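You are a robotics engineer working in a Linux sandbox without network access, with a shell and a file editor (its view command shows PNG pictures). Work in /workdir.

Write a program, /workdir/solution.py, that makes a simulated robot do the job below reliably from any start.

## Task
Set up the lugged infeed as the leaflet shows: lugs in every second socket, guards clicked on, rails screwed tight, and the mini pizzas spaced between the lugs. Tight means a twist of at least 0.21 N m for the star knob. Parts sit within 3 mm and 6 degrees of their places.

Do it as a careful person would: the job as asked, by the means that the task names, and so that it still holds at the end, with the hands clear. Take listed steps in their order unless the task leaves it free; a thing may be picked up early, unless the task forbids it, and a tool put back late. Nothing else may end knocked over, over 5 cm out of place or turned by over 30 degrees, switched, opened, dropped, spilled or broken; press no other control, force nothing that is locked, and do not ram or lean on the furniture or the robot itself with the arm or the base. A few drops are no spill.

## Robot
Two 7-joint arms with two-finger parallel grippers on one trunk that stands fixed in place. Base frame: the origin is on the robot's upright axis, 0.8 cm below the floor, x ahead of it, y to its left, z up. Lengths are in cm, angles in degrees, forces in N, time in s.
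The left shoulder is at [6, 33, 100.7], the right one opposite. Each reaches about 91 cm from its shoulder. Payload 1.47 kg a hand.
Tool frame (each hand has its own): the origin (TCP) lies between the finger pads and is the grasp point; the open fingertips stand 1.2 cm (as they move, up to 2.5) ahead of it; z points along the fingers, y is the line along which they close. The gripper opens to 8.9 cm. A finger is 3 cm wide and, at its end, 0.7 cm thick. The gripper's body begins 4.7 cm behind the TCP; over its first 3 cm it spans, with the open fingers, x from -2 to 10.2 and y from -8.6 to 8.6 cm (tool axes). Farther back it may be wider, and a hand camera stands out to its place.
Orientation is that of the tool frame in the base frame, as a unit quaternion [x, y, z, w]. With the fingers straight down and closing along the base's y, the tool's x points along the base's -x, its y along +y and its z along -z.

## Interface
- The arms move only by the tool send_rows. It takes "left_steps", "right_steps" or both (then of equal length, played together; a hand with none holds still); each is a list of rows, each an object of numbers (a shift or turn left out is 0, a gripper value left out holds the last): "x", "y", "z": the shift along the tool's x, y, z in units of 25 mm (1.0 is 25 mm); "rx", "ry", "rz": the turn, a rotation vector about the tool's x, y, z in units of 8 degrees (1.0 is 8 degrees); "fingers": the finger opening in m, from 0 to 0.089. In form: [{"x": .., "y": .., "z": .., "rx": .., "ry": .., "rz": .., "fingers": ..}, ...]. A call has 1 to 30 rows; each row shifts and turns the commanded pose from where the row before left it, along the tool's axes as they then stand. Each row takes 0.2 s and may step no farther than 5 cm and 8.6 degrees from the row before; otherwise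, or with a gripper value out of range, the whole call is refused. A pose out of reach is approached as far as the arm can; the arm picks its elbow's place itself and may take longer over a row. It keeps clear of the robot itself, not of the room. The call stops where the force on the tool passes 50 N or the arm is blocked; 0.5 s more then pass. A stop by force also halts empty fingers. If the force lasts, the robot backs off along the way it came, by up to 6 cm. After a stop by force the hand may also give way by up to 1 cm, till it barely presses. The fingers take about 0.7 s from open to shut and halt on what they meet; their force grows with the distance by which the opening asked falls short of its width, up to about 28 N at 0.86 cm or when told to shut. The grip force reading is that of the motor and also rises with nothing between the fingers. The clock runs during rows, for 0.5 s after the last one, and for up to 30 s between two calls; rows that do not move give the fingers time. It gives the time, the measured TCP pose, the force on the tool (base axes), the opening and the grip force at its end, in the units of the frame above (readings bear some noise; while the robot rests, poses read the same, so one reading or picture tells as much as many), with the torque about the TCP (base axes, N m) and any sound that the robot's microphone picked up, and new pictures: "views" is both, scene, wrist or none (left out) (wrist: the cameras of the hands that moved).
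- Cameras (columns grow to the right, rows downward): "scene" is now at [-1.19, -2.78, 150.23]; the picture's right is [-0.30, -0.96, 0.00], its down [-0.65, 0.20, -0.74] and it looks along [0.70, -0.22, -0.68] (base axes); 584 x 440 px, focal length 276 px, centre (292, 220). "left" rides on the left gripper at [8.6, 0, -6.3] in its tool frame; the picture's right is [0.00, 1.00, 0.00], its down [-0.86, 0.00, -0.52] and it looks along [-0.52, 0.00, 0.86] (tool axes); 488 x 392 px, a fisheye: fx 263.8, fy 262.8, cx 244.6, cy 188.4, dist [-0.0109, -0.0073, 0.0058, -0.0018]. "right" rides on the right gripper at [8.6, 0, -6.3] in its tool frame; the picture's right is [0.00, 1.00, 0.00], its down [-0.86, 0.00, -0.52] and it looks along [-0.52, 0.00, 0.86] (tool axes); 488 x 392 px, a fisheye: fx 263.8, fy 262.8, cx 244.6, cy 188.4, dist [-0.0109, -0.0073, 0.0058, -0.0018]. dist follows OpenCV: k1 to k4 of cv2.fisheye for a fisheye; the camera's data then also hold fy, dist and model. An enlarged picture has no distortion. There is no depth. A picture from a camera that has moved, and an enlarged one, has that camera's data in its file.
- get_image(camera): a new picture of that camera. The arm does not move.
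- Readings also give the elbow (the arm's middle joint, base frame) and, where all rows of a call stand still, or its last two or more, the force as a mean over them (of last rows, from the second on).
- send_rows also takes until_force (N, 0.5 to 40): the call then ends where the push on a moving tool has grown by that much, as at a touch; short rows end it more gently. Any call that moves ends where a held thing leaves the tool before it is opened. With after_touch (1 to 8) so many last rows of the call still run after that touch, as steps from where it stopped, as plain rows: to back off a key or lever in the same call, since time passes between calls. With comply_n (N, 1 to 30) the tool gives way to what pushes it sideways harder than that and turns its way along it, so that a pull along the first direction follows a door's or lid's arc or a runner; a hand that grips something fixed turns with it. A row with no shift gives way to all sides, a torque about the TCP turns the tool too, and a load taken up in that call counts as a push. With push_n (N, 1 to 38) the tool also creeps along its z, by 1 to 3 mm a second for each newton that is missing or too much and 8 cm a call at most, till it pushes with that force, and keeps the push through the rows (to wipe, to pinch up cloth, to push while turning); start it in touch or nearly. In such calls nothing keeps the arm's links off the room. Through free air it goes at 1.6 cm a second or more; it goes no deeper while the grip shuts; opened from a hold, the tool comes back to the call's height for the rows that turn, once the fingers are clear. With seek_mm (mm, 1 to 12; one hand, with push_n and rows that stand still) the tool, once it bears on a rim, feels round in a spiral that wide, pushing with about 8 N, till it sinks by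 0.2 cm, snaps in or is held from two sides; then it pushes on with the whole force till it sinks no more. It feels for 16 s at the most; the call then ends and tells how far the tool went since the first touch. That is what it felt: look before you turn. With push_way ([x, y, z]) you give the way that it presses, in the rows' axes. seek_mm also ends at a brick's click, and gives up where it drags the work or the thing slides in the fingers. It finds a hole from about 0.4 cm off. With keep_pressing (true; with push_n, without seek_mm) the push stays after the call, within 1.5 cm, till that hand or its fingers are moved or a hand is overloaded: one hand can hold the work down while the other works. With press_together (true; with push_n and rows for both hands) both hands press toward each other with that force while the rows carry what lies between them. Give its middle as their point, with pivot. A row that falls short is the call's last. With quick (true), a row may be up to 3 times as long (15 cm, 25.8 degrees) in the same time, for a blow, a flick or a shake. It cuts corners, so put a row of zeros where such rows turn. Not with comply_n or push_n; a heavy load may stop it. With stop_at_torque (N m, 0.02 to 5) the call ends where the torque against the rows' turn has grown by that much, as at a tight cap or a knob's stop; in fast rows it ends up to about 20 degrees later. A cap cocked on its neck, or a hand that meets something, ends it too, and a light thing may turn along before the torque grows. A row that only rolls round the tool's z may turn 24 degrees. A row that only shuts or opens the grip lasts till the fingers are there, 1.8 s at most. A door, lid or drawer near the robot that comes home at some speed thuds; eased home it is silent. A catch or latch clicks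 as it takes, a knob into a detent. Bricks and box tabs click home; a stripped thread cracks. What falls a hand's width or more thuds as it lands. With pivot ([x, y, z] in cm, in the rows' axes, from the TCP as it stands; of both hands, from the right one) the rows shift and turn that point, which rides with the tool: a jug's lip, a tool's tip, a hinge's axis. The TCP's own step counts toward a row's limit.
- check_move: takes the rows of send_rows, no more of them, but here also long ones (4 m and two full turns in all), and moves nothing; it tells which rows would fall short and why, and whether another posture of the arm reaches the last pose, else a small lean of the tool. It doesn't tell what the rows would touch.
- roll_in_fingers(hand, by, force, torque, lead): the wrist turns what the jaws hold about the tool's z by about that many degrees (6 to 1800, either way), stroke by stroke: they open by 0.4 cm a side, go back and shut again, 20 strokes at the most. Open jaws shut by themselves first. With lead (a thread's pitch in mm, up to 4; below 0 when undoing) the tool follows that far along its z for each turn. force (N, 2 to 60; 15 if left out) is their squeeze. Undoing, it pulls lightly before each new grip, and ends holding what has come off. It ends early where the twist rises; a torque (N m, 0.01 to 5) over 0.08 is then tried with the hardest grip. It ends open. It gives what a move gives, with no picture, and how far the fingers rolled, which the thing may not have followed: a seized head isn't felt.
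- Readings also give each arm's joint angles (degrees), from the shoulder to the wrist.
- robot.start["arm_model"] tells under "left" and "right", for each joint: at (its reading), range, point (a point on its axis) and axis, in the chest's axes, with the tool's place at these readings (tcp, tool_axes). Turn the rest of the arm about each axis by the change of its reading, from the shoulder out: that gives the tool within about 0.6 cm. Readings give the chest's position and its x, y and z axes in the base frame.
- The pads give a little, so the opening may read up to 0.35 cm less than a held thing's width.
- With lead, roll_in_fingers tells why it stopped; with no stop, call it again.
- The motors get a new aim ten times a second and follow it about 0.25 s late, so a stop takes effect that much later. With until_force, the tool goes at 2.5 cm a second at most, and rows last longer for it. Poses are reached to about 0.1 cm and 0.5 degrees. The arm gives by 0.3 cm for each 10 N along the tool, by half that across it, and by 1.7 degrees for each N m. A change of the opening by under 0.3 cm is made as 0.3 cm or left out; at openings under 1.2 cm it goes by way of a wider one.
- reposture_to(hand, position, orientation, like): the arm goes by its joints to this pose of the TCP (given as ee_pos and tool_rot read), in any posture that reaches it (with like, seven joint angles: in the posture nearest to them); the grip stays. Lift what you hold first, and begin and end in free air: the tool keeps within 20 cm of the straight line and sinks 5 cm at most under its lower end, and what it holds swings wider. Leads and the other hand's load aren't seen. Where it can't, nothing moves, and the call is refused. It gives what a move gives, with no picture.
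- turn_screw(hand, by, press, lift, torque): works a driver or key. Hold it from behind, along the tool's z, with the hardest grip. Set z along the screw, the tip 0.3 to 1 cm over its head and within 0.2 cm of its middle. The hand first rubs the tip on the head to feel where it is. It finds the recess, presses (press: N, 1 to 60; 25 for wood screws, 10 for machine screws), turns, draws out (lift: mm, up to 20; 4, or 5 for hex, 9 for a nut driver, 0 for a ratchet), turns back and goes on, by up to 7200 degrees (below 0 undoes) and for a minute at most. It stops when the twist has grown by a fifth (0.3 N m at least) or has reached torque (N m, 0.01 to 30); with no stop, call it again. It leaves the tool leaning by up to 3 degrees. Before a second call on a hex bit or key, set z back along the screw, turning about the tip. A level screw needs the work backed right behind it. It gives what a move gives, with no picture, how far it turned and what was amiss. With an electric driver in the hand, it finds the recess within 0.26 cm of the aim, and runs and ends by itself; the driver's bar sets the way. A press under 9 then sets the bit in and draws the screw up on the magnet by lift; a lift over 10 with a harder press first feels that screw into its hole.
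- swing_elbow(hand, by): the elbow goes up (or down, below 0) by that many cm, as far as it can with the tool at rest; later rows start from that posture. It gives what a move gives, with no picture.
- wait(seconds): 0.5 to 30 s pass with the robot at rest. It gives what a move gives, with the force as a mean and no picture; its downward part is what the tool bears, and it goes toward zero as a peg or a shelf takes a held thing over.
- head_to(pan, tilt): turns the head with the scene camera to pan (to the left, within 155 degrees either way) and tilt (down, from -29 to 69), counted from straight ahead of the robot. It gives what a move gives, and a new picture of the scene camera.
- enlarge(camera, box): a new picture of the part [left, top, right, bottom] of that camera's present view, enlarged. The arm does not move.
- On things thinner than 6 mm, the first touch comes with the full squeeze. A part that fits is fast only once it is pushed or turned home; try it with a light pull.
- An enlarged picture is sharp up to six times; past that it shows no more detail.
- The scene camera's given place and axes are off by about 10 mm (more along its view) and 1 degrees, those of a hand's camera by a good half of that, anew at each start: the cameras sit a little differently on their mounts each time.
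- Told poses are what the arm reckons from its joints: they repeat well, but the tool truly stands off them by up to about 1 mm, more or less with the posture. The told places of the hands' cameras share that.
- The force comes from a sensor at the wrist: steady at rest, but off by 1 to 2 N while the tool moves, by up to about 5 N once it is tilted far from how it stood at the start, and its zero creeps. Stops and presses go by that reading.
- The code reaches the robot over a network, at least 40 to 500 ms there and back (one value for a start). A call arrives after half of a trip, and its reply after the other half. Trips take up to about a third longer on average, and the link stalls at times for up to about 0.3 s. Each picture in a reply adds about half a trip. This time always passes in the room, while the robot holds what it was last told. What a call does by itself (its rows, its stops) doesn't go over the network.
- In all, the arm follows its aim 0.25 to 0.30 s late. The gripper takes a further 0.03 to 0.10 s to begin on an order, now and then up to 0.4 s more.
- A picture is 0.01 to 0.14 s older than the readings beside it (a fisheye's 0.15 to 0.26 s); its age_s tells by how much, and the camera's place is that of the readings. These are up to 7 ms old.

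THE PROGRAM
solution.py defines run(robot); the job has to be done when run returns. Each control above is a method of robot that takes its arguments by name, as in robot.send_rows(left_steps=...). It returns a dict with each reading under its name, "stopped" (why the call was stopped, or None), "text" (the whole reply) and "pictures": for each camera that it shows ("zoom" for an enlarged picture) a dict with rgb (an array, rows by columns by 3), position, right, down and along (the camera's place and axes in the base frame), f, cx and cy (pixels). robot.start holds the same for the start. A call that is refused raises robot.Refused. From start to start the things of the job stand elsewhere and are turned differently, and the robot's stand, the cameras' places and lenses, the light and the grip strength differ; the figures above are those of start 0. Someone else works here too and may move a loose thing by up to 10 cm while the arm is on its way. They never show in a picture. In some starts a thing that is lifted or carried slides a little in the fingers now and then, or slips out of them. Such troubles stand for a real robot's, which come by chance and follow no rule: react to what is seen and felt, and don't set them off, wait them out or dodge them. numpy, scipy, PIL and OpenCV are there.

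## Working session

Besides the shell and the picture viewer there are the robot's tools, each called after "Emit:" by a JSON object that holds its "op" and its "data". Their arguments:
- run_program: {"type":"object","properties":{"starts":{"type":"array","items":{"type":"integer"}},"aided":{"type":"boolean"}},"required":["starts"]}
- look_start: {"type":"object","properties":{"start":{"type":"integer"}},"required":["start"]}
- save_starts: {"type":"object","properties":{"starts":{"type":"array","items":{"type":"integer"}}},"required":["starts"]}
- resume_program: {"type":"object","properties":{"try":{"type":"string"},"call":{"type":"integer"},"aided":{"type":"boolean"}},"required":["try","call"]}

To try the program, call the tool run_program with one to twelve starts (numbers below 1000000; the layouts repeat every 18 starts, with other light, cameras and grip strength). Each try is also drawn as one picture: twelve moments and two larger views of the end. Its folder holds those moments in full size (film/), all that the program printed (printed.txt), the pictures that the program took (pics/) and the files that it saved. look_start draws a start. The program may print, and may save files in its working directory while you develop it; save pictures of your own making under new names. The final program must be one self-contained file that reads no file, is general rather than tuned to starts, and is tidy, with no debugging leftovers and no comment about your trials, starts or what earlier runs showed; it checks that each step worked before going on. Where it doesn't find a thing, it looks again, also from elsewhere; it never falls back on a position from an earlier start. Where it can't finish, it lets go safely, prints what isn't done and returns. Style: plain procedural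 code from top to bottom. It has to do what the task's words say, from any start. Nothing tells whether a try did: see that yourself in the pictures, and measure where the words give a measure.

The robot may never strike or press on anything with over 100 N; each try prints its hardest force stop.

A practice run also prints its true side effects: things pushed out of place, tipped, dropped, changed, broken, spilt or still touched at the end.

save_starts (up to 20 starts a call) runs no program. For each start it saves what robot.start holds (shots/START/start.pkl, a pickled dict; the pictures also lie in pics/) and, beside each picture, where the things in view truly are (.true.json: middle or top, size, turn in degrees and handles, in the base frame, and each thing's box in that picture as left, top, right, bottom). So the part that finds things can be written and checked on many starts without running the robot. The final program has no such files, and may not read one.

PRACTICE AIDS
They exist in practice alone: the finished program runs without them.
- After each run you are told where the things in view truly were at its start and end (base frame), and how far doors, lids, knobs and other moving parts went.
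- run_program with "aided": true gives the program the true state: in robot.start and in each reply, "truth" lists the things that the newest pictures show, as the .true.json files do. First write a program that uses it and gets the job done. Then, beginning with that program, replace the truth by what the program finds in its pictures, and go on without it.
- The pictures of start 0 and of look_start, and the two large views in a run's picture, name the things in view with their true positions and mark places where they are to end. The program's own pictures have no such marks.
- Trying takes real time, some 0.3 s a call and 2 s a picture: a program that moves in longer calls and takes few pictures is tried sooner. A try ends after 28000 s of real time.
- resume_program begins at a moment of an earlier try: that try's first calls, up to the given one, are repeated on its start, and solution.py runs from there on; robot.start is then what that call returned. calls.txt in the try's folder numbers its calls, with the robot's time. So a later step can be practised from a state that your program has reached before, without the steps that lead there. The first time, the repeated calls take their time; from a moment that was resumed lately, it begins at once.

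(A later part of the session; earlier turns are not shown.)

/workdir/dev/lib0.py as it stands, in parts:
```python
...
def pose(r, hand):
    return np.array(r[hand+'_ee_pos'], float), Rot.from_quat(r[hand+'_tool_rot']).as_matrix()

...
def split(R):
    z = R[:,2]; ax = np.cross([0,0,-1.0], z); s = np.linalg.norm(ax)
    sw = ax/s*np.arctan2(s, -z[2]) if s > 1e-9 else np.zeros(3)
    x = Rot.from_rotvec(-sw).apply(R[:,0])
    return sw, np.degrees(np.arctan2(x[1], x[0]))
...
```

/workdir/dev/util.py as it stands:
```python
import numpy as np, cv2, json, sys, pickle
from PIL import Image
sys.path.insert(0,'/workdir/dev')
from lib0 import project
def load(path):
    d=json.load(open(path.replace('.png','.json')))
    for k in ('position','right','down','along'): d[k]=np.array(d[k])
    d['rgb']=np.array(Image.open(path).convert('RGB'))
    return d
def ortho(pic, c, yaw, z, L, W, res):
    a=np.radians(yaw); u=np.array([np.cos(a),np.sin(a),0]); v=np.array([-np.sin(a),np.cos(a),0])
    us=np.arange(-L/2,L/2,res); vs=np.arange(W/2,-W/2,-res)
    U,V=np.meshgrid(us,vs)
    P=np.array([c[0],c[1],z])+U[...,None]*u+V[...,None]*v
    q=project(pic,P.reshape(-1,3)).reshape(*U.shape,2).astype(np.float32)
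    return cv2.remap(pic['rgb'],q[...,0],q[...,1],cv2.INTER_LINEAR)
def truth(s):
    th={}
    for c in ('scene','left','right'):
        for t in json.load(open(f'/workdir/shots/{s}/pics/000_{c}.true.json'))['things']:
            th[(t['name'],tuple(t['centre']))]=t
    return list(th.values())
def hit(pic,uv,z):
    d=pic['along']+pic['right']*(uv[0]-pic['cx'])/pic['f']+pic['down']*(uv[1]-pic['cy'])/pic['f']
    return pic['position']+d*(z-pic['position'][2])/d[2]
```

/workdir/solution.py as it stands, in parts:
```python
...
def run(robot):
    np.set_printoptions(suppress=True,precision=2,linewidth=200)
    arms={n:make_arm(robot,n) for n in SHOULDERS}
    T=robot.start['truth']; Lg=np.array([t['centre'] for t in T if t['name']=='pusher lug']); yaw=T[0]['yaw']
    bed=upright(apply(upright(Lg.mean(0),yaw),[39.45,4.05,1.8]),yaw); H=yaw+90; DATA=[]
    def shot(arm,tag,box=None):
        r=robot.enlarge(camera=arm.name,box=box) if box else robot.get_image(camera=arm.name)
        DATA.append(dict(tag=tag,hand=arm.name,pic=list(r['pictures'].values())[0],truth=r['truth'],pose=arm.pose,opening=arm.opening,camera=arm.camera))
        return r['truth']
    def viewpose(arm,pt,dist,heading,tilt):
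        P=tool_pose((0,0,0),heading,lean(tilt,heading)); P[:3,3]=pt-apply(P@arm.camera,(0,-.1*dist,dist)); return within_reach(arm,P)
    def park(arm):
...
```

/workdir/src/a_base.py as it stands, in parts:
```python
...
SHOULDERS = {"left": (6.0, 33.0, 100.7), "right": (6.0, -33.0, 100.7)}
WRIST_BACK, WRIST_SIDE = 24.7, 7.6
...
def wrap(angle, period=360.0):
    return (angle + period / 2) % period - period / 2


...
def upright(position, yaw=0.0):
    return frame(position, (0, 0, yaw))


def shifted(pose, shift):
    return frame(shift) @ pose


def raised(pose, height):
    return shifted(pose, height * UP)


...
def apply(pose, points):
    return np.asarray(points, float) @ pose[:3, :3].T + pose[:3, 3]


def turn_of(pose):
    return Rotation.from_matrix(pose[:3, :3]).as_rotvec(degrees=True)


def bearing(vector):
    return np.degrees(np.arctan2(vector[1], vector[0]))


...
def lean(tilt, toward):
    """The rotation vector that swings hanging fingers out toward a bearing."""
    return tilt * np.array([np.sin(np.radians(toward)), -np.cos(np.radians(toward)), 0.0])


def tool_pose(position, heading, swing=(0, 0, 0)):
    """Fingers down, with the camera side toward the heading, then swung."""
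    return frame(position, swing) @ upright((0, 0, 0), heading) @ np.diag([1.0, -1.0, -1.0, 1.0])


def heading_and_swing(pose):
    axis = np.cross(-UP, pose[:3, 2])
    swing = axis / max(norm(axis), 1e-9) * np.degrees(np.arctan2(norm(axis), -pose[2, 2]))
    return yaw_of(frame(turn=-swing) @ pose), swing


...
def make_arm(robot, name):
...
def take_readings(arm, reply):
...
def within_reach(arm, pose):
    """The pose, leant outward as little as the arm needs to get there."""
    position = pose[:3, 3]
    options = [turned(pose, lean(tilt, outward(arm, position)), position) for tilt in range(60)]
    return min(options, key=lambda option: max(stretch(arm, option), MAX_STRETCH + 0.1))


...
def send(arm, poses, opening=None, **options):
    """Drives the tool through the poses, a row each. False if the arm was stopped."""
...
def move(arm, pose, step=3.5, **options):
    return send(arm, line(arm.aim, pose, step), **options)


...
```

View /tmp/m.png

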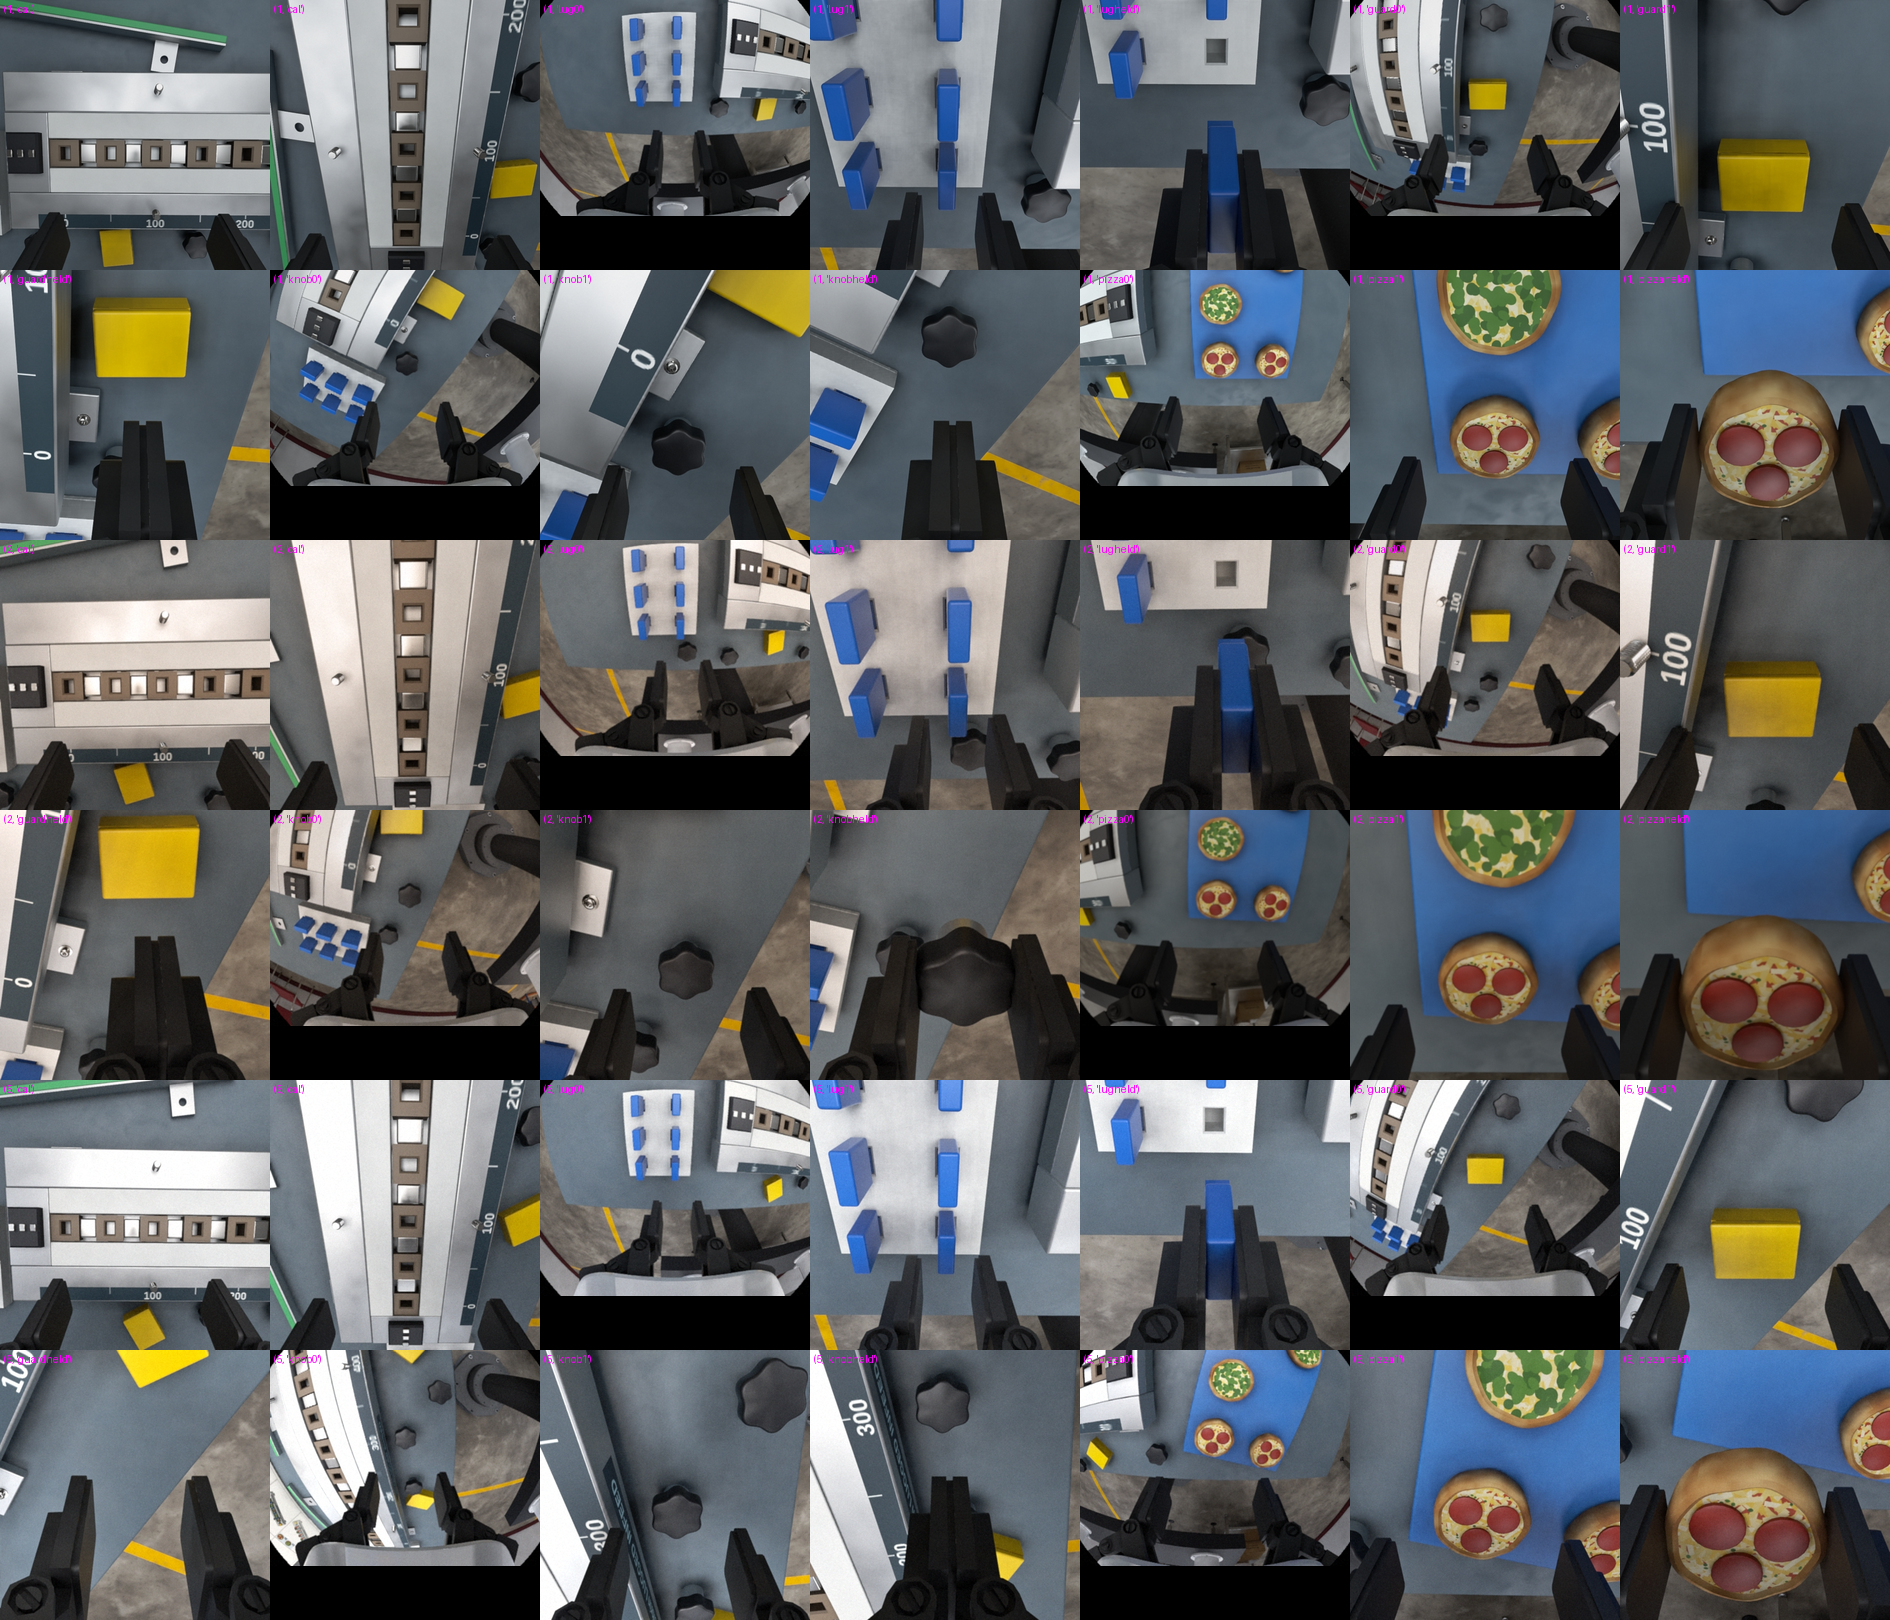

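```bash
cd /workdir && cat runs/012_start1/printed.txt; cat runs/012_start17/printed.txt; python3 - <<'E'
import pickle,numpy as np
np.set_printoptions(suppress=True,precision=3,linewidth=200)
s=pickle.load(open('shots/0/start.pkl','rb'))
print(s.keys())
for h in ('left','right'):
    m=s['arm_model'][h]; print(h,{k:v for k,v in m.items() if k!='joints'})
    for j in m['joints']: print(j)
E
```

```text
left [-41.5, 16.8, -1.0, 92.1, 0.2, 71.2, 0.0] None
right [-3.9, 27.9, -59.6, 91.3, 25.1, 75.2, -16.5] None
  down guard stopped in row 1 (left hand): the force on the tool changed by as much as was asked; the commanded pose now lies on the row's line, as far along as the tool got [-36.6, 48.2, 67.1, 112.0, -54.8, 58.0, -28.0] [ 0.29 -0.16  3.82]
  SLIP guard 0 [ 0.16 -0.43  5.21] 0 0.0 22.5 None []
  SLIP guard 1 [-14.     1.2    5.22] 0 0.0 22.9 None []
  SLIP guard 2 [ 0.12 -0.48  5.22] 0 0.0 22.5 None []
  down knob stopped in row 1 (left hand): the force on the tool changed by as much as was asked; the commanded pose now lies on the row's line, as far along as the tool got [-50.8, 42.3, 67.3, 117.6, -49.4, 55.0, -18.4] [-0.02 -0.02  3.28]
  SLIP knob 0 [0.12 0.06 5.75] 0 0.0 23.1 None []
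  SLIP knob 1 [-13.6   -4.2    5.72] 0 0.0 22.6 None []
  SLIP knob 2 [ 0.06 -0.09  5.76] 0 0.0 22.7 None []
  view wide None [36.9, -1.1, -23.0, 130.4, -21.6, 21.6, 32.8] [-0.17  0.08  0.25]
  view cal None [18.1, 11.4, -7.3, 127.8, -12.2, 16.3, 23.0] [-0.06  0.11  0.3 ]
  view cal None [27.2, 33.9, -19.3, 84.1, 6.4, 64.5, 98.8] [-0.1   0.05  0.33]
  view cal None [-4.9, 30.7, 14.8, 88.7, -3.0, 60.4, -79.9] [-0.05  0.12  0.34]
  down pizza None [-10.4, 27.6, -4.5, 114.9, 3.9, 37.4, -16.9] [0.1  0.11 0.21]
  SLIP pizza 1 [ 0.04 -0.23  0.05] 0 4.88 2.6 None []
  down knob None [46.9, 74.9, 10.5, 25.6, -10.8, 71.0, -66.6] [0.19 0.51 4.  ]
  SLIP knob 0 [-0.01 -0.    8.9 ] 0 0.0 22.9 None []
  SLIP knob 1 [-0.27 -0.22  9.05] 0 0.0 22.8 None []
  SLIP knob 2 [10.54  9.35  9.05] 0 0.0 22.7 None []
  down guard stopped in row 1 (right hand): the force on the tool changed by as much as was asked; the commanded pose now lies on the row's line, as far along as the tool got [11.0, 18.1, -19.4, 137.8, 34.9, 23.5, 48.4] [ -2.43 -12.92  -1.35]
  SLIP guard 0 [4.27 1.32 2.05] 0 0.0 22.5 stopped in row 3 (right hand): the held thing left the tool; the commanded pose is now the measured one []
  SLIP guard 1 [-14.27   1.2    8.21] 0 0.0 22.6 None []
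  SLIP guard 2 [12.71  2.96  8.3 ] 0 0.0 22.3 None []
right [-81.5, 17.1, -5.1, 91.8, 1.6, 71.4, -0.9] None
  down knob stopped in row 1 (right hand): the force on the tool changed by as much as was asked; the commanded pose now lies on the row's line, as far along as the tool got [-152.5, 26.9, 123.6, 162.9, -37.0, 38.6, 108.6] [ 0.13 -0.08  3.22]
  SLIP knob 0 [ 0.14 -0.13  5.83] 0 0.0 22.0 None []
  SLIP knob 1 [0.86 6.62 5.71] 0 0.0 21.8 None []
  SLIP knob 2 [ 0.09 -0.16  5.79] 0 0.0 21.6 None []
  view wide None [-175.5, 117.8, 137.2, 173.9, -65.5, 97.5, 34.6] [ 0.53 -9.57  0.92]
  view cal None [-175.5, 117.7, 136.7, 173.9, -65.9, 97.3, 34.6] [-14.73  -2.57   7.55]
  view cal None [-155.4, 70.6, 132.0, 147.5, -52.3, 92.4, 132.9] [-14.88  -2.49   8.07]
  view cal None [-139.8, 101.7, 131.9, 142.4, -62.7, 116.5, -42.1] [-14.84  -2.46   8.06]
  down pizza None [-175.5, 117.8, 128.4, 140.8, -79.6, 129.6, 1.6] [-14.29  -2.99  14.57]
  SLIP pizza 0 [-0.05 -0.01  9.09] 0 4.83 0.1 None []
  SLIP pizza 1 [-2.96 13.9   9.02] 0 4.83 0.2 None []
  SLIP pizza 2 [0.08 0.07 9.03] 0 4.83 0.0 None []
  MOVED knob 0 [32.7, -43.7, 74.8] -134.0 [32.9, -43.7, 74.8] -134.0
  down knob None [-152.6, 102.7, 150.9, 150.6, -41.9, 124.2, -45.7] [-18.96  -6.4   22.97]
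  SLIP knob 0 [-0.05  0.03  9.04] 0 0.0 22.9 None []
  SLIP knob 1 [-10.96  -9.19   9.  ] 0 0.0 22.8 None []
  SLIP knob 2 [-0.12  0.07  9.01] 0 0.0 22.5 None []
  down guard None [-169.8, 98.6, 160.3, 139.0, -32.8, 132.0, 144.1] [-20.08  -2.23  30.45]
  SLIP guard 0 [ 0.04 -0.12  9.11] 0 0.0 20.0 None []
  SLIP guard 1 [14.06  3.05  9.07] 0 0.0 20.0 None []
  SLIP guard 2 [0.21 0.08 9.17] 0 0.0 19.7 None []
dict_keys(['stopped', 'text', 'time', 'left_ee_pos', 'left_tool_rot', 'left_wrist_force', 'left_torque', 'left_opening', 'left_grip_force', 'left_joint angles', 'left_elbow', 'right_ee_pos', 'right_tool_rot', 'right_wrist_force', 'right_torque', 'right_opening', 'right_grip_force', 'right_joint angles', 'right_elbow', 'chest position', 'chest axes', 'head pan, tilt', 'pictures', 'arm_model'])
left {'at': [39.3, -6.72, 2.45, 106.11, 0.24, 80.58, -138.27], 'range': [[-175.0, 175.0], [-116.0, 118.0], [-175.0, 175.0], [-3.0, 181.0], [-175.0, 175.0], [-95.0, 178.0], [-175.0, 175.0]], 'point': [[6.0, 33.0, 0.0], [6.0, 33.0, 0.0], [3.35, 35.17, 29.1], [7.24, 31.7, 29.71], [33.39, 8.35, 31.77], [33.39, 8.35, 31.77], [39.07, 3.3, 22.07]], 'axis': [[0.0, 0.0, -1.0], [0.6334, 0.7738, 0.0], [0.0905, -0.0741, -0.9931], [0.6657, 0.7462, 0.005], [-0.7368, 0.6561, 0.1633], [0.6652, 0.7467, 0.0009], [-0.0009, -0.0004, 1.0]], 'slides': [False, False, False, False, False, False, False], 'tcp': [39.09, 3.31, 7.09], 'tool_axes': [[-1.0, -0.0005, -0.0009], [-0.0005, 1.0, 0.0004], [0.0009, 0.0004, -1.0]]}Traceback (most recent call last):
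  File "<stdin>", line 7, in <module>
KeyError: 'joints'
```

```bash
cd /workdir && python3 dev/layouts.py | sed 's/array//g; s/  */ /g'
```

```text
0 bed [ 65.7 -17.6 79.5 -96.3] | rail [-26.2 18.4] 8 l 38 rail [20.9 18.9] 0 r 11 | studs [6, 0] farbar 0 guards [([-21.4, -14.5]), ([ 15. , -13.6])]
1 bed [ 66.9 -5.7 78.3 -90.8] | rail [-28. 16.9] -8 l 17 rail [27.1 19.1] 2 r 18 | studs [1, 0] farbar 0 guards [([-19.5, -12.3]), ([ 21.3, -14.8])]
2 bed [ 68.5 -0.3 78. -87. ] | rail [-28.1 16.4] 9 l 14 rail [21.4 20.4] -1 r 36 | studs [0, 2] farbar 6 guards [([-18.1, -12.6]), ([ 14.3, -11.8])]
3 bed [ 67.2 -11.9 78. -96.4] | rail [-23.9 19. ] 5 l 42 rail [27.9 17.6] -7 r 10 | studs [10, 0] farbar 0 guards [([-18.9, -15.1]), ([ 12.7, -13.8])]
4 bed [ 67.9 -4. 78.5 -90. ] | rail [-25.5 21.4] 0 l 32 rail [25.9 19.6] 4 r 24 | studs [2, 0] farbar 1 guards [([-17.5, -12.6]), ([ 22. , -15.5])]
5 bed [ 66.7 6.4 78.5 -88. ] | rail [-26.2 16.9] 7 l 12 rail [26.4 16.4] 0 r 18 | studs [0, 2] farbar 0 guards [([-15.6, -14.1]), ([ 17.2, -14.7])]
6 bed [ 68.8 -7.2 78.1 -85.6] | rail [-23.3 18.8] 0 l 24 rail [23.8 18. ] -9 r 27 | studs [3, 0] farbar 1 guards [([-17.8, -11.7]), ([ 10.4, -13.3])]
7 bed [ 65.7 -10.7 78. -92.8] | rail [-28.3 18.7] -7 l 23 rail [22.9 17. ] 6 r 9 | studs [4, 0] farbar 0 guards [([-18.1, -15.3]), ([ 16.7, -13. ])]
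8 bed [ 66.9 -2.7 79. -90.4] | rail [-29.1 17.3] 1 l 16 rail [17.6 20.9] -3 r 28 | studs [0, 0] farbar 1 guards [([-18.4, -12.1]), ([ 18.1, -13.4])]
9 bed [ 68.3 -7.2 78.7 -94.7] | rail [-22.5 17. ] -7 l 29 rail [28.8 18. ] -3 r 15 | studs [8, 0] farbar 0 guards [([-19.4, -15.1]), ([ 20.6, -14.2])]
10 bed [ 68. 1.6 79.7 -92. ] | rail [-25.4 20.2] -1 l 29 rail [27.1 20.7] -4 r 25 | studs [0, 0] farbar 4 guards [([-17.3, -14.5]), ([ 17.7, -15.4])]
11 bed [ 66.6 -15.3 78. -94.5] | rail [-23.3 19.7] -3 l 42 rail [22.2 18.4] 5 r 13 | studs [9, 0] farbar 0 guards [([-17.4, -14. ]), ([ 12.4, -12.7])]
12 bed [ 66.2 -11.5 78. -89.1] | rail [-21.4 18.1] -8 l 24 rail [25.7 17.5] 9 r 16 | studs [3, 0] farbar 0 guards [([-16.3, -12.2]), ([ 16.2, -12.2])]
13 bed [ 71.3 -5.5 78.1 -94.5] | rail [-26.4 13.8] -177 l 26 rail [27.8 18.6] 3 r 25 | studs [13, 1] farbar 7 guards [([-13.8, -11.4]), ([ 14.7, -14. ])]
14 bed [ 75.7 -3.9 79.5 -86.8] | rail [-22.4 16.2] -9 l 38 rail [28.5 18.5] 1 r 99 | studs [16, 16] farbar 18 guards [([-17.5, -14.6]), ([ 18.3, -13.6])]
15 bed [ 65. -13.7 78.5 -94.3] | rail [-26. 17.6] 8 l 26 rail [23.1 21.2] 0 r 16 | studs [6, 0] farbar 0 guards [([-15.6, -14.5]), ([ 18.5, -13.8])]
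16 bed [ 67.4 0.6 79.6 -88.8] | rail [-26.8 17.5] -5 l 16 rail [23.4 17.6] -2 r 20 | studs [0, 0] farbar 4 guards [([-21.2, -12.6]), ([ 17.6, -13.4])]
17 bed [ 50.9 -41.5 78.1 -132.1] | rail [-25.2 16.4] 4 r 6 rail [21. 20.9] 2 r 0 | studs [0, 0] farbar 0 guards [([-11.9, -14.3]), ([ 22.1, -16. ])]
32 bed [ 66.3 -14.4 78.2 -86.7] | rail [-22.4 16.1] -9 l 17 rail [28.5 18.3] 1 r 22 | studs [5, 0] farbar 0 guards [([-17.4, -14.8]), ([ 18.3, -13.7])]
68 bed [ 50.5 -49.2 78.1 -131.7] | rail [-22.4 16.1] -9 r 2 rail [28.6 18.2] 1 r 0 | studs [0, 0] farbar 0 guards [([-17.5, -14.8]), ([ 18.3, -13.9])]
```

```bash
cd /workdir && cat > dev/e7.py <<'E'
def posture(arm, pose):
    wrist = apply(pose, (0, 0, -WRIST_BACK)) - arm.shoulder
    plane = upright((0, 0, 0), bearing(wrist))
    fingers = pose[:3, 2] @ plane[:3, :3]
    tilt = np.arctan2(fingers[0], -fingers[2])
    out, up = norm(wrist[:2]) - WRIST_SIDE * np.cos(tilt), wrist[2] - WRIST_SIDE * np.sin(tilt)
    span = np.clip(np.hypot(out, up), 10, 64.8)
    upper, fore = (np.degrees(np.arccos((a * a + span * span - b * b) / (2 * a * span))) for a, b in ((29.77, 35.12), (35.12, 29.77)))
    shoulder, elbow = bearing((up, out)) - upper - 10.2, upper + fore + 23
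    side = 1 if arm.name == "right" else -1
    roll = np.clip(wrap(bearing(wrist) - heading_and_swing(pose)[0]), -170, 170)
    return [side * bearing(wrist), shoulder, 0, elbow, 0, 180 - np.degrees(tilt) - shoulder - elbow, side * roll]
def rep(arm,pose):
    like=[float(x) for x in posture(arm,pose)]
    try:
        r=arm.robot.reposture_to(hand=arm.name,position=pose[:3,3].tolist(),orientation=Rotation.from_matrix(pose[:3,:3]).as_quat().tolist(),like=like)
    except arm.robot.Refused as e:
        print('REFUSED',pose[:3,3],e); return
    take_readings(arm,r); arm.aim=pose
    print('t',r['time'],'err',arm.pose[:3,3]-pose[:3,3],norm(turn_of(inv(pose)@arm.pose)).round(2),'J',np.round(arm.joints).astype(int),'dJ',np.abs(np.array(arm.joints)-like).max().round(),arm.stopped)
def run(robot):
    np.set_printoptions(suppress=True,precision=2,linewidth=200)
    arms={n:make_arm(robot,n) for n in SHOULDERS}
    T=robot.start['truth']; Lg=np.array([t['centre'] for t in T if t['name']=='pusher lug']); yaw=T[0]['yaw']
    bed=upright(apply(upright(Lg.mean(0),yaw),[39.45,4.05,1.8]),yaw); H=yaw+90
    a=arms['left']; rep(a,tool_pose(apply(upright(a.shoulder,50),(50,0,0)),50))
    a=arms['right']
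    for p,h,t in (((15,0,20),0,31),((40,0,12),0,0),((20,-15,12),0,0),((20,-15,12),170,0),((-5,-15,12),-90,0),((29,0,12),90,0),((0,4,12),-90,5),((25,17,8),90,20),((15,-6,12),0,0)):
        P=tool_pose(apply(bed,p),H+h,lean(t,H)); P=within_reach(a,P); rep(a,P)
        if t<30:
            Q=within_reach(a,raised(P,-4)); move(a,Q); print('    down',a.pose[:3,3]-Q[:3,3],np.round(a.joints).astype(int))
    for k in range(10):
        Q=shifted(a.aim,(.05,.05,0)); move(a,Q); print(a.pose[:3,3]-Q[:3,3],end=' ')
    print()
    for sg in (-1,1,1,-1,-1,1,1):
        send(a,[a.aim@upright((0,0,0),sg*23.9*k) for k in range(1,7)]); print(a.pose[:3,3]-a.aim[:3,3],norm(turn_of(inv(a.aim)@a.pose)).round(2),np.round(a.joints).astype(int),a.text.split('\n')[0])
E
cat src/a_base.py dev/e7.py > solution.py
```

```text
(no output)
```

Emit:
{"op": "run_program", "data": {"starts": [1,17], "aided": true}}

```text
start 1: the program ran to its end; ended at 70 s after 35 calls; force stops 0; side effects: none; picture: runs/013_start1/film.png
truly, at the start (base frame, cm): pusher lug middle [58.9, 36.3, 76.5], turned -91.0 degrees; pusher lug middle [58.8, 31.3, 76.5], turned -91.0 degrees; pusher lug middle [63.4, 36.3, 76.5], turned -91.0 degrees; pusher lug middle [63.3, 31.3, 76.5], turned -91.0 degrees; pusher lug middle [67.9, 36.2, 76.5], turned -91.0 degrees; pusher lug middle [67.8, 31.2, 76.5], turned -91.0 degrees; guide rail middle [82.2, 22.4, 74.4], turned -99.0 degrees; guide rail middle [83.6, -33.1, 74.4], turned -89.0 degrees; pepperoni mini pizza middle [57.1, -46.5, 75.3], turned -90.0 degrees; spinach mini pizza middle [73.1, -54.6, 75.3], turned -40.0 degrees; pepperoni mini pizza middle [57.1, -54.5, 75.3], turned 10.0 degrees; spinach mini pizza middle [65.1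, -46.6, 75.3], turned 60.0 degrees; pepperoni mini pizza middle [73.1, -46.6, 75.3], turned 110.0 degrees; sprocket guard middle [54.8, 14.0, 74.6], turned -85.0 degrees; sprocket guard middle [51.8, -26.8, 74.6], turned -88.0 degrees; star knob middle [55.3, 24.2, 74.9], turned 88.0 degrees
truly, at the end (base frame, cm): pusher lug middle [58.9, 36.3, 76.5], turned -91.0 degrees; pusher lug middle [58.8, 31.3, 76.5], turned -91.0 degrees; pusher lug middle [63.4, 36.3, 76.5], turned -91.0 degrees; pusher lug middle [63.3, 31.3, 76.5], turned -91.0 degrees; pusher lug middle [67.9, 36.2, 76.5], turned -91.0 degrees; pusher lug middle [67.8, 31.2, 76.5], turned -91.0 degrees; guide rail middle [82.2, 22.4, 74.4], turned -99.0 degrees; guide rail middle [83.6, -33.1, 74.4], turned -89.0 degrees; pepperoni mini pizza middle [57.1, -46.5, 75.3], turned -90.0 degrees; spinach mini pizza middle [73.1, -54.6, 75.3], turned -40.0 degrees; spinach mini pizza middle [65.1, -46.6, 75.3], turned 60.0 degrees; pepperoni mini pizza middle [73.1, -46.6, 75.3], turned 110.0 degrees; sprocket guard middle [54.8, 14.0, 74.6], turned -85.0 degrees; sprocket guard middle [51.8, -26.8, 74.6], turned -88.0 degrees; star knob middle [55.3, 24.2, 74.9], turned 88.0 degrees; star knob middle [55.7, -9.1, 74.9], turned 61.0 degrees
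t 3.6 err [-0.02  0.03  0.  ] 0.3 J [-40   5 -10 105   1  71   0] dJ 10.0 None
t 7.7 err [-0.01 -0.   -0.06] 0.24 J [ 19  10  -7 115 -13  26  24] dJ 13.0 None
t 9.3 err [-0.05 -0.03 -0.03] 0.23 J [-12  31   0  85   1  64 -12] dJ 1.0 None
    down [0.01 0.   0.01] [-12  33   0  88   1  59 -11]
t 12.7 err [ 0.02 -0.06  0.04] 0.18 J [  3   2   6 125   0  52  10] dJ 6.0 None
    down [ 0.03 -0.03  0.  ] [  3   6   6 128  -1  46  11]
t 18.7 err [0.02 0.03 0.02] 0.21 J [  -3    3   13  125    0   52 -159] dJ 13.0 None
    down [0.02 0.   0.  ] [  -3    6   12  128   -2   46 -158]
t 26.1 err [ 0.04  0.01 -0.01] 0.25 J [ 36  21  -1 100   1  59 126] dJ 1.0 None
    down [-0.06 -0.01 -0.02] [ 36  24  -1 103   1  53 126]
t 32.1 err [-0.01  0.04 -0.05] 0.16 J [ -3  29   1  89  -1  62 -90] dJ 1.0 None
    down [ 0.05 -0.02  0.07] [ -3  31   2  92  -1  57 -90]
t 37.9 err [-0.03 -0.02 -0.05] 0.23 J [ 25  49  -2  56  -1  70 114] dJ 2.0 None
    down [-0.02 -0.04 -0.03] [ 25  50  -2  61   0  64 114]
t 43.6 err [0.03 0.02 0.02] 0.16 J [  1  56   2  57  -3  47 -86] dJ 3.0 None
    down [-0.01  0.    0.05] [  1  58   2  59  -3  43 -86]
t 47.4 err [-0.   -0.02 -0.03] 0.33 J [ 14  20  -2 102   0  58  14] dJ 2.0 None
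    down [0.01 0.   0.04] [ 14  23  -2 104   0  52  13]
[-0.    0.04 -0.01] [-0.06 -0.02  0.01] [-0.  0.  0.] [-0.04  0.04 -0.01] [-0.   -0.02 -0.03] [-0.02  0.05 -0.01] [ 0.04 -0.03 -0.03] [-0.01  0.05 -0.03] [-0.06 -0.02 -0.04] [ 0.03  0.01 -0.03] 
[ 0.03 -0.05 -0.01] 0.19 [  -6   26   22  103  -12   54 -122] time: 58.5
[0.01 0.04 0.  ] 0.28 [ 14  24  -1 103   0  53  14] time: 60.4
[ 0.01  0.02 -0.01] 0.36 [ 34  26 -23 102  12  54 150] time: 62.2
[-0.01  0.06  0.  ] 0.4 [ 13  24   0 103   0  53  14] time: 64.0
[ 0.01 -0.06  0.01] 0.31 [  -8   26   24  103  -12   54 -121] time: 65.8
[-0.    0.03  0.01] 0.15 [ 13  24   1 103   0  53  15] time: 67.6
[-0.    0.   -0.02] 0.14 [ 32  26 -22 102  12  54 150] time: 69.5

start 17: the program ran to its end; ended at 74 s after 35 calls; force stops 0; side effects: none; picture: runs/013_start17/film.png
truly, at the start (base frame, cm): pusher lug middle [72.7, -4.7, 76.3], turned -132.0 degrees; pusher lug middle [69.3, -8.4, 76.3], turned -132.0 degrees; pusher lug middle [76.0, -7.7, 76.3], turned -132.0 degrees; pusher lug middle [72.6, -11.4, 76.3], turned -132.0 degrees; pusher lug middle [79.3, -10.7, 76.3], turned -132.0 degrees; pusher lug middle [76.0, -14.4, 76.3], turned -132.0 degrees; guide rail middle [78.4, -32.6, 74.2], turned -128.0 degrees; guide rail middle [50.8, -69.8, 74.2], turned -130.0 degrees; pepperoni mini pizza middle [13.6, -63.5, 75.1], turned -169.0 degrees; spinach mini pizza middle [21.2, -82.6, 75.1], turned -85.0 degrees; pepperoni mini pizza middle [9.8, -71.4, 75.1], turned -35.0 degrees; spinach mini pizza middle [21.2, -71.3, 75.1], turned 15.0 degrees; pepperoni mini pizza middle [26.9, -76.9, 75.1], turned 65.0 degrees; sprocket guard middle [48.3, -23.1, 74.4], turned -167.0 degrees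; sprocket guard middle [24.2, -47.2, 74.4], turned -132.0 degrees; star knob middle [32.7, -43.7, 74.8], turned -134.0 degrees
truly, at the end (base frame, cm): pusher lug middle [72.7, -4.7, 76.3], turned -132.0 degrees; pusher lug middle [69.3, -8.4, 76.3], turned -132.0 degrees; pusher lug middle [76.0, -7.7, 76.3], turned -132.0 degrees; pusher lug middle [72.6, -11.4, 76.3], turned -132.0 degrees; pusher lug middle [79.3, -10.7, 76.3], turned -132.0 degrees; pusher lug middle [76.0, -14.4, 76.3], turned -132.0 degrees; guide rail middle [78.4, -32.6, 74.2], turned -128.0 degrees; guide rail middle [50.8, -69.8, 74.2], turned -130.0 degrees; pepperoni mini pizza middle [13.6, -63.5, 75.1], turned -169.0 degrees; spinach mini pizza middle [21.2, -71.3, 75.1], turned 15.0 degrees; pepperoni mini pizza middle [26.9, -76.9, 75.1], turned 65.0 degrees; sprocket guard middle [48.3, -23.1, 74.4], turned -167.0 degrees; sprocket guard middle [24.2, -47.2, 74.4], turned -132.0 degrees; star knob middle [32.7, -43.7, 74.8], turned -134.0 degrees; star knob middle [42.8, -33.6, 74.8], turned -27.0 degrees; star knob middle [59.1, -12.0, 74.8], turned -131.0 degrees
t 4.0 err [ 0.    0.08 -0.01] 0.1 J [-47   5  -3 105   0  70   0] dJ 3.0 None
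t 6.4 err [-0.    0.03 -0.02] 0.21 J [-33 -33   6 157 -10  26  22] dJ 10.0 None
t 8.2 err [-0.02 -0.05 -0.05] 0.13 J [-64  -4   0 133   0  51 -23] dJ 0.0 None
    down [-0.02 -0.02  0.02] [-64   0  -1 136   0  44 -23]
t 11.3 err [-0.06  0.04  0.01] 0.34 J [-33 -45   0 165   0  60   9] dJ 1.0 None
    down [-0.04 -0.04  0.01] [-33 -39   0 169   0  50   9]
t 16.7 err [-0.04  0.03 -0.03] 0.33 J [ -30  -45   -3  165   -2   60 -159] dJ 3.0 None
    down [-0.01  0.    0.  ] [ -31  -39   -3  169   -2   50 -160]
t 24.7 err [ 0.01  0.02 -0.02] 0.15 J [  4 -13   3 142   1  51 139] dJ 3.0 None
    down [ 0.02 -0.01 -0.01] [  4  -8   4 145   1  43 140]
t 31.5 err [-0.01 -0.   -0.01] 0.1 J [-46  -9  -3 139  -1  51 -97] dJ 3.0 None
    down [ 0.01 -0.02 -0.01] [-46  -5  -4 142   0  43 -97]
t 38.0 err [ 0.02 -0.05 -0.01] 0.16 J [-13   6   0 123  -3  47 122] dJ 3.0 None
    down [ 0.01 -0.04  0.03] [-13  10   0 125  -4  41 122]
t 44.3 err [-0.01 -0.05 -0.01] 0.11 J [-46  15   3 125   0  21 -91] dJ 3.0 None
    down [ 0.04 -0.01 -0.01] [-46  20   2 126  -1  15 -91]
t 48.6 err [-0.   -0.   -0.03] 0.19 J [-29 -20   2 148   1  52  14] dJ 2.0 None
    down [ 0.05 -0.01  0.  ] [-29 -15   2 152   1  43  14]
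[-0.    0.05 -0.01] [-0.06 -0.01 -0.02] [-0.05  0.02  0.  ] [-0.04  0.06 -0.01] [-0.09 -0.   -0.01] [ 0.02 -0.03  0.01] [ 0.02  0.01 -0.01] [-0.04 -0.04 -0.01] [-0.03 -0.02 -0.01] [-0.    0.03  0.  ] 
[0.01 0.06 0.  ] 0.55 [  -9  -15  -18  151   -7   44 -123] time: 61.6
[-0.02 -0.01 -0.01] 0.27 [-26 -14   0 151   0  44  16] time: 63.6
[-0.06 -0.05 -0.03] 0.19 [-44 -15  18 151   7  43 154] time: 65.6
[-0.05 -0.02 -0.01] 0.16 [-24 -15  -2 151  -1  43  16] time: 67.6
[-0.08 -0.02 -0.01] 0.17 [  -8  -16  -19  151   -7   44 -122] time: 69.6
[-0.02  0.04  0.  ] 0.23 [-26 -14   0 151   0  44  16] time: 71.6
[-0.05  0.02  0.02] 0.35 [-43 -15  17 151   7  44 154] time: 73.7
```

```bash
cd /workdir && python3 - <<'E'
import sys; sys.path.insert(0,'dev')
exec(open('src/a_base.py').read())
from lib0 import project as pj
import pickle
np.set_printoptions(suppress=True,precision=2,linewidth=200)
def col(pic,P):
    q=pj(pic,P).round().astype(int); h,w=pic['rgb'].shape[:2]; q=q[(q[:,0]>0)&(q[:,0]<w)&(q[:,1]>0)&(q[:,1]<h)]
    return np.median(pic['rgb'][q[:,1],q[:,0]],0)
for s in (1,2,5,17):
    bed,D=pickle.load(open(f'runs/012_start{s}/data.pkl','rb'))
    print(s,{k:v for k,v in D[0]['pic'].items() if k in('f','fy','cx','cy','dist')})
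    for i,u in ((0,-15),(24,15)):
        p=D[i]['pic']; us=np.linspace(u-10,u+10,40)
        ln=lambda v,z:col(p,apply(bed,np.c_[us,0*us+v,0*us+z]))
        t=ln(12,-4.7)
        print('  ',D[i]['hand'],'table',t,ln(-13,-4.7),'strip',ln(3,.3)/t,'socket',col(p,apply(bed,[(u+k*5+d,v,0) for k in(-1,0,1) for d in(-1.1,1.1) for v in(-.5,0,.5)]))/t, 'other view table',col(D[i+1]['pic'],apply(bed,np.c_[us*2.5,0*us+12,0*us-4.7])))
E
```

```text
1 {'f': 263.8, 'cx': 244.6, 'cy': 188.4, 'fy': 262.8, 'dist': array([-0.01, -0.01,  0.01, -0.  ])}
   left table [102.  115.  125.5] [86.5 97.  92.5] strip [2.22 1.99 1.83] socket [1.46 1.23 1.06] other view table [ 95.  106.5 115.5]
   right table [103. 118. 128.] [ 86.  99. 103.] strip [2.19 1.98 1.84] socket [1.32 1.16 1.05] other view table [ 92.5 108.  117.5]
2 {'f': 263.8, 'cx': 244.6, 'cy': 188.4, 'fy': 262.8, 'dist': array([-0.01, -0.01,  0.01, -0.  ])}
   left table [138.5 136.5 135. ] [102.  105.5 100.5] strip [1.83 1.8  1.76] socket [1.84 1.79 1.76] other view table [127.5 129.  128. ]
   right table [107.  110.5 110. ] [81.  85.5 83. ] strip [1.91 1.85 1.82] socket [1.39 1.19 1.02] other view table [104.  108.5 109. ]
5 {'f': 263.8, 'cx': 244.6, 'cy': 188.4, 'fy': 262.8, 'dist': array([-0.01, -0.01,  0.01, -0.  ])}
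   left table [153. 163. 173.] [114.5 125.5 120. ] strip [1.66 1.56 1.47] socket [1.29 1.11 0.99] other view table [139.  152.5 165. ]
   right table [129.  140.  150.5] [ 97.  108.5 116. ] strip [1.82 1.68 1.56] socket [1.32 1.13 1.  ] other view table [117. 126. 137.]
17 {'f': 263.8, 'cx': 244.6, 'cy': 188.4, 'fy': 262.8, 'dist': array([-0.01, -0.01,  0.01, -0.  ])}
   right table [104.  108.5 113. ] [81.5 85.5 87.5] strip [2.2  2.02 1.88] socket [1.35 1.12 0.94] other view table [ 92.5  97.  102. ]
   right table [ 97. 101. 106.] [68.  70.5 73. ] strip [2.28 2.1  1.95] socket [1.4  1.16 0.97] other view table [ 91.5  96.  100.5]
```

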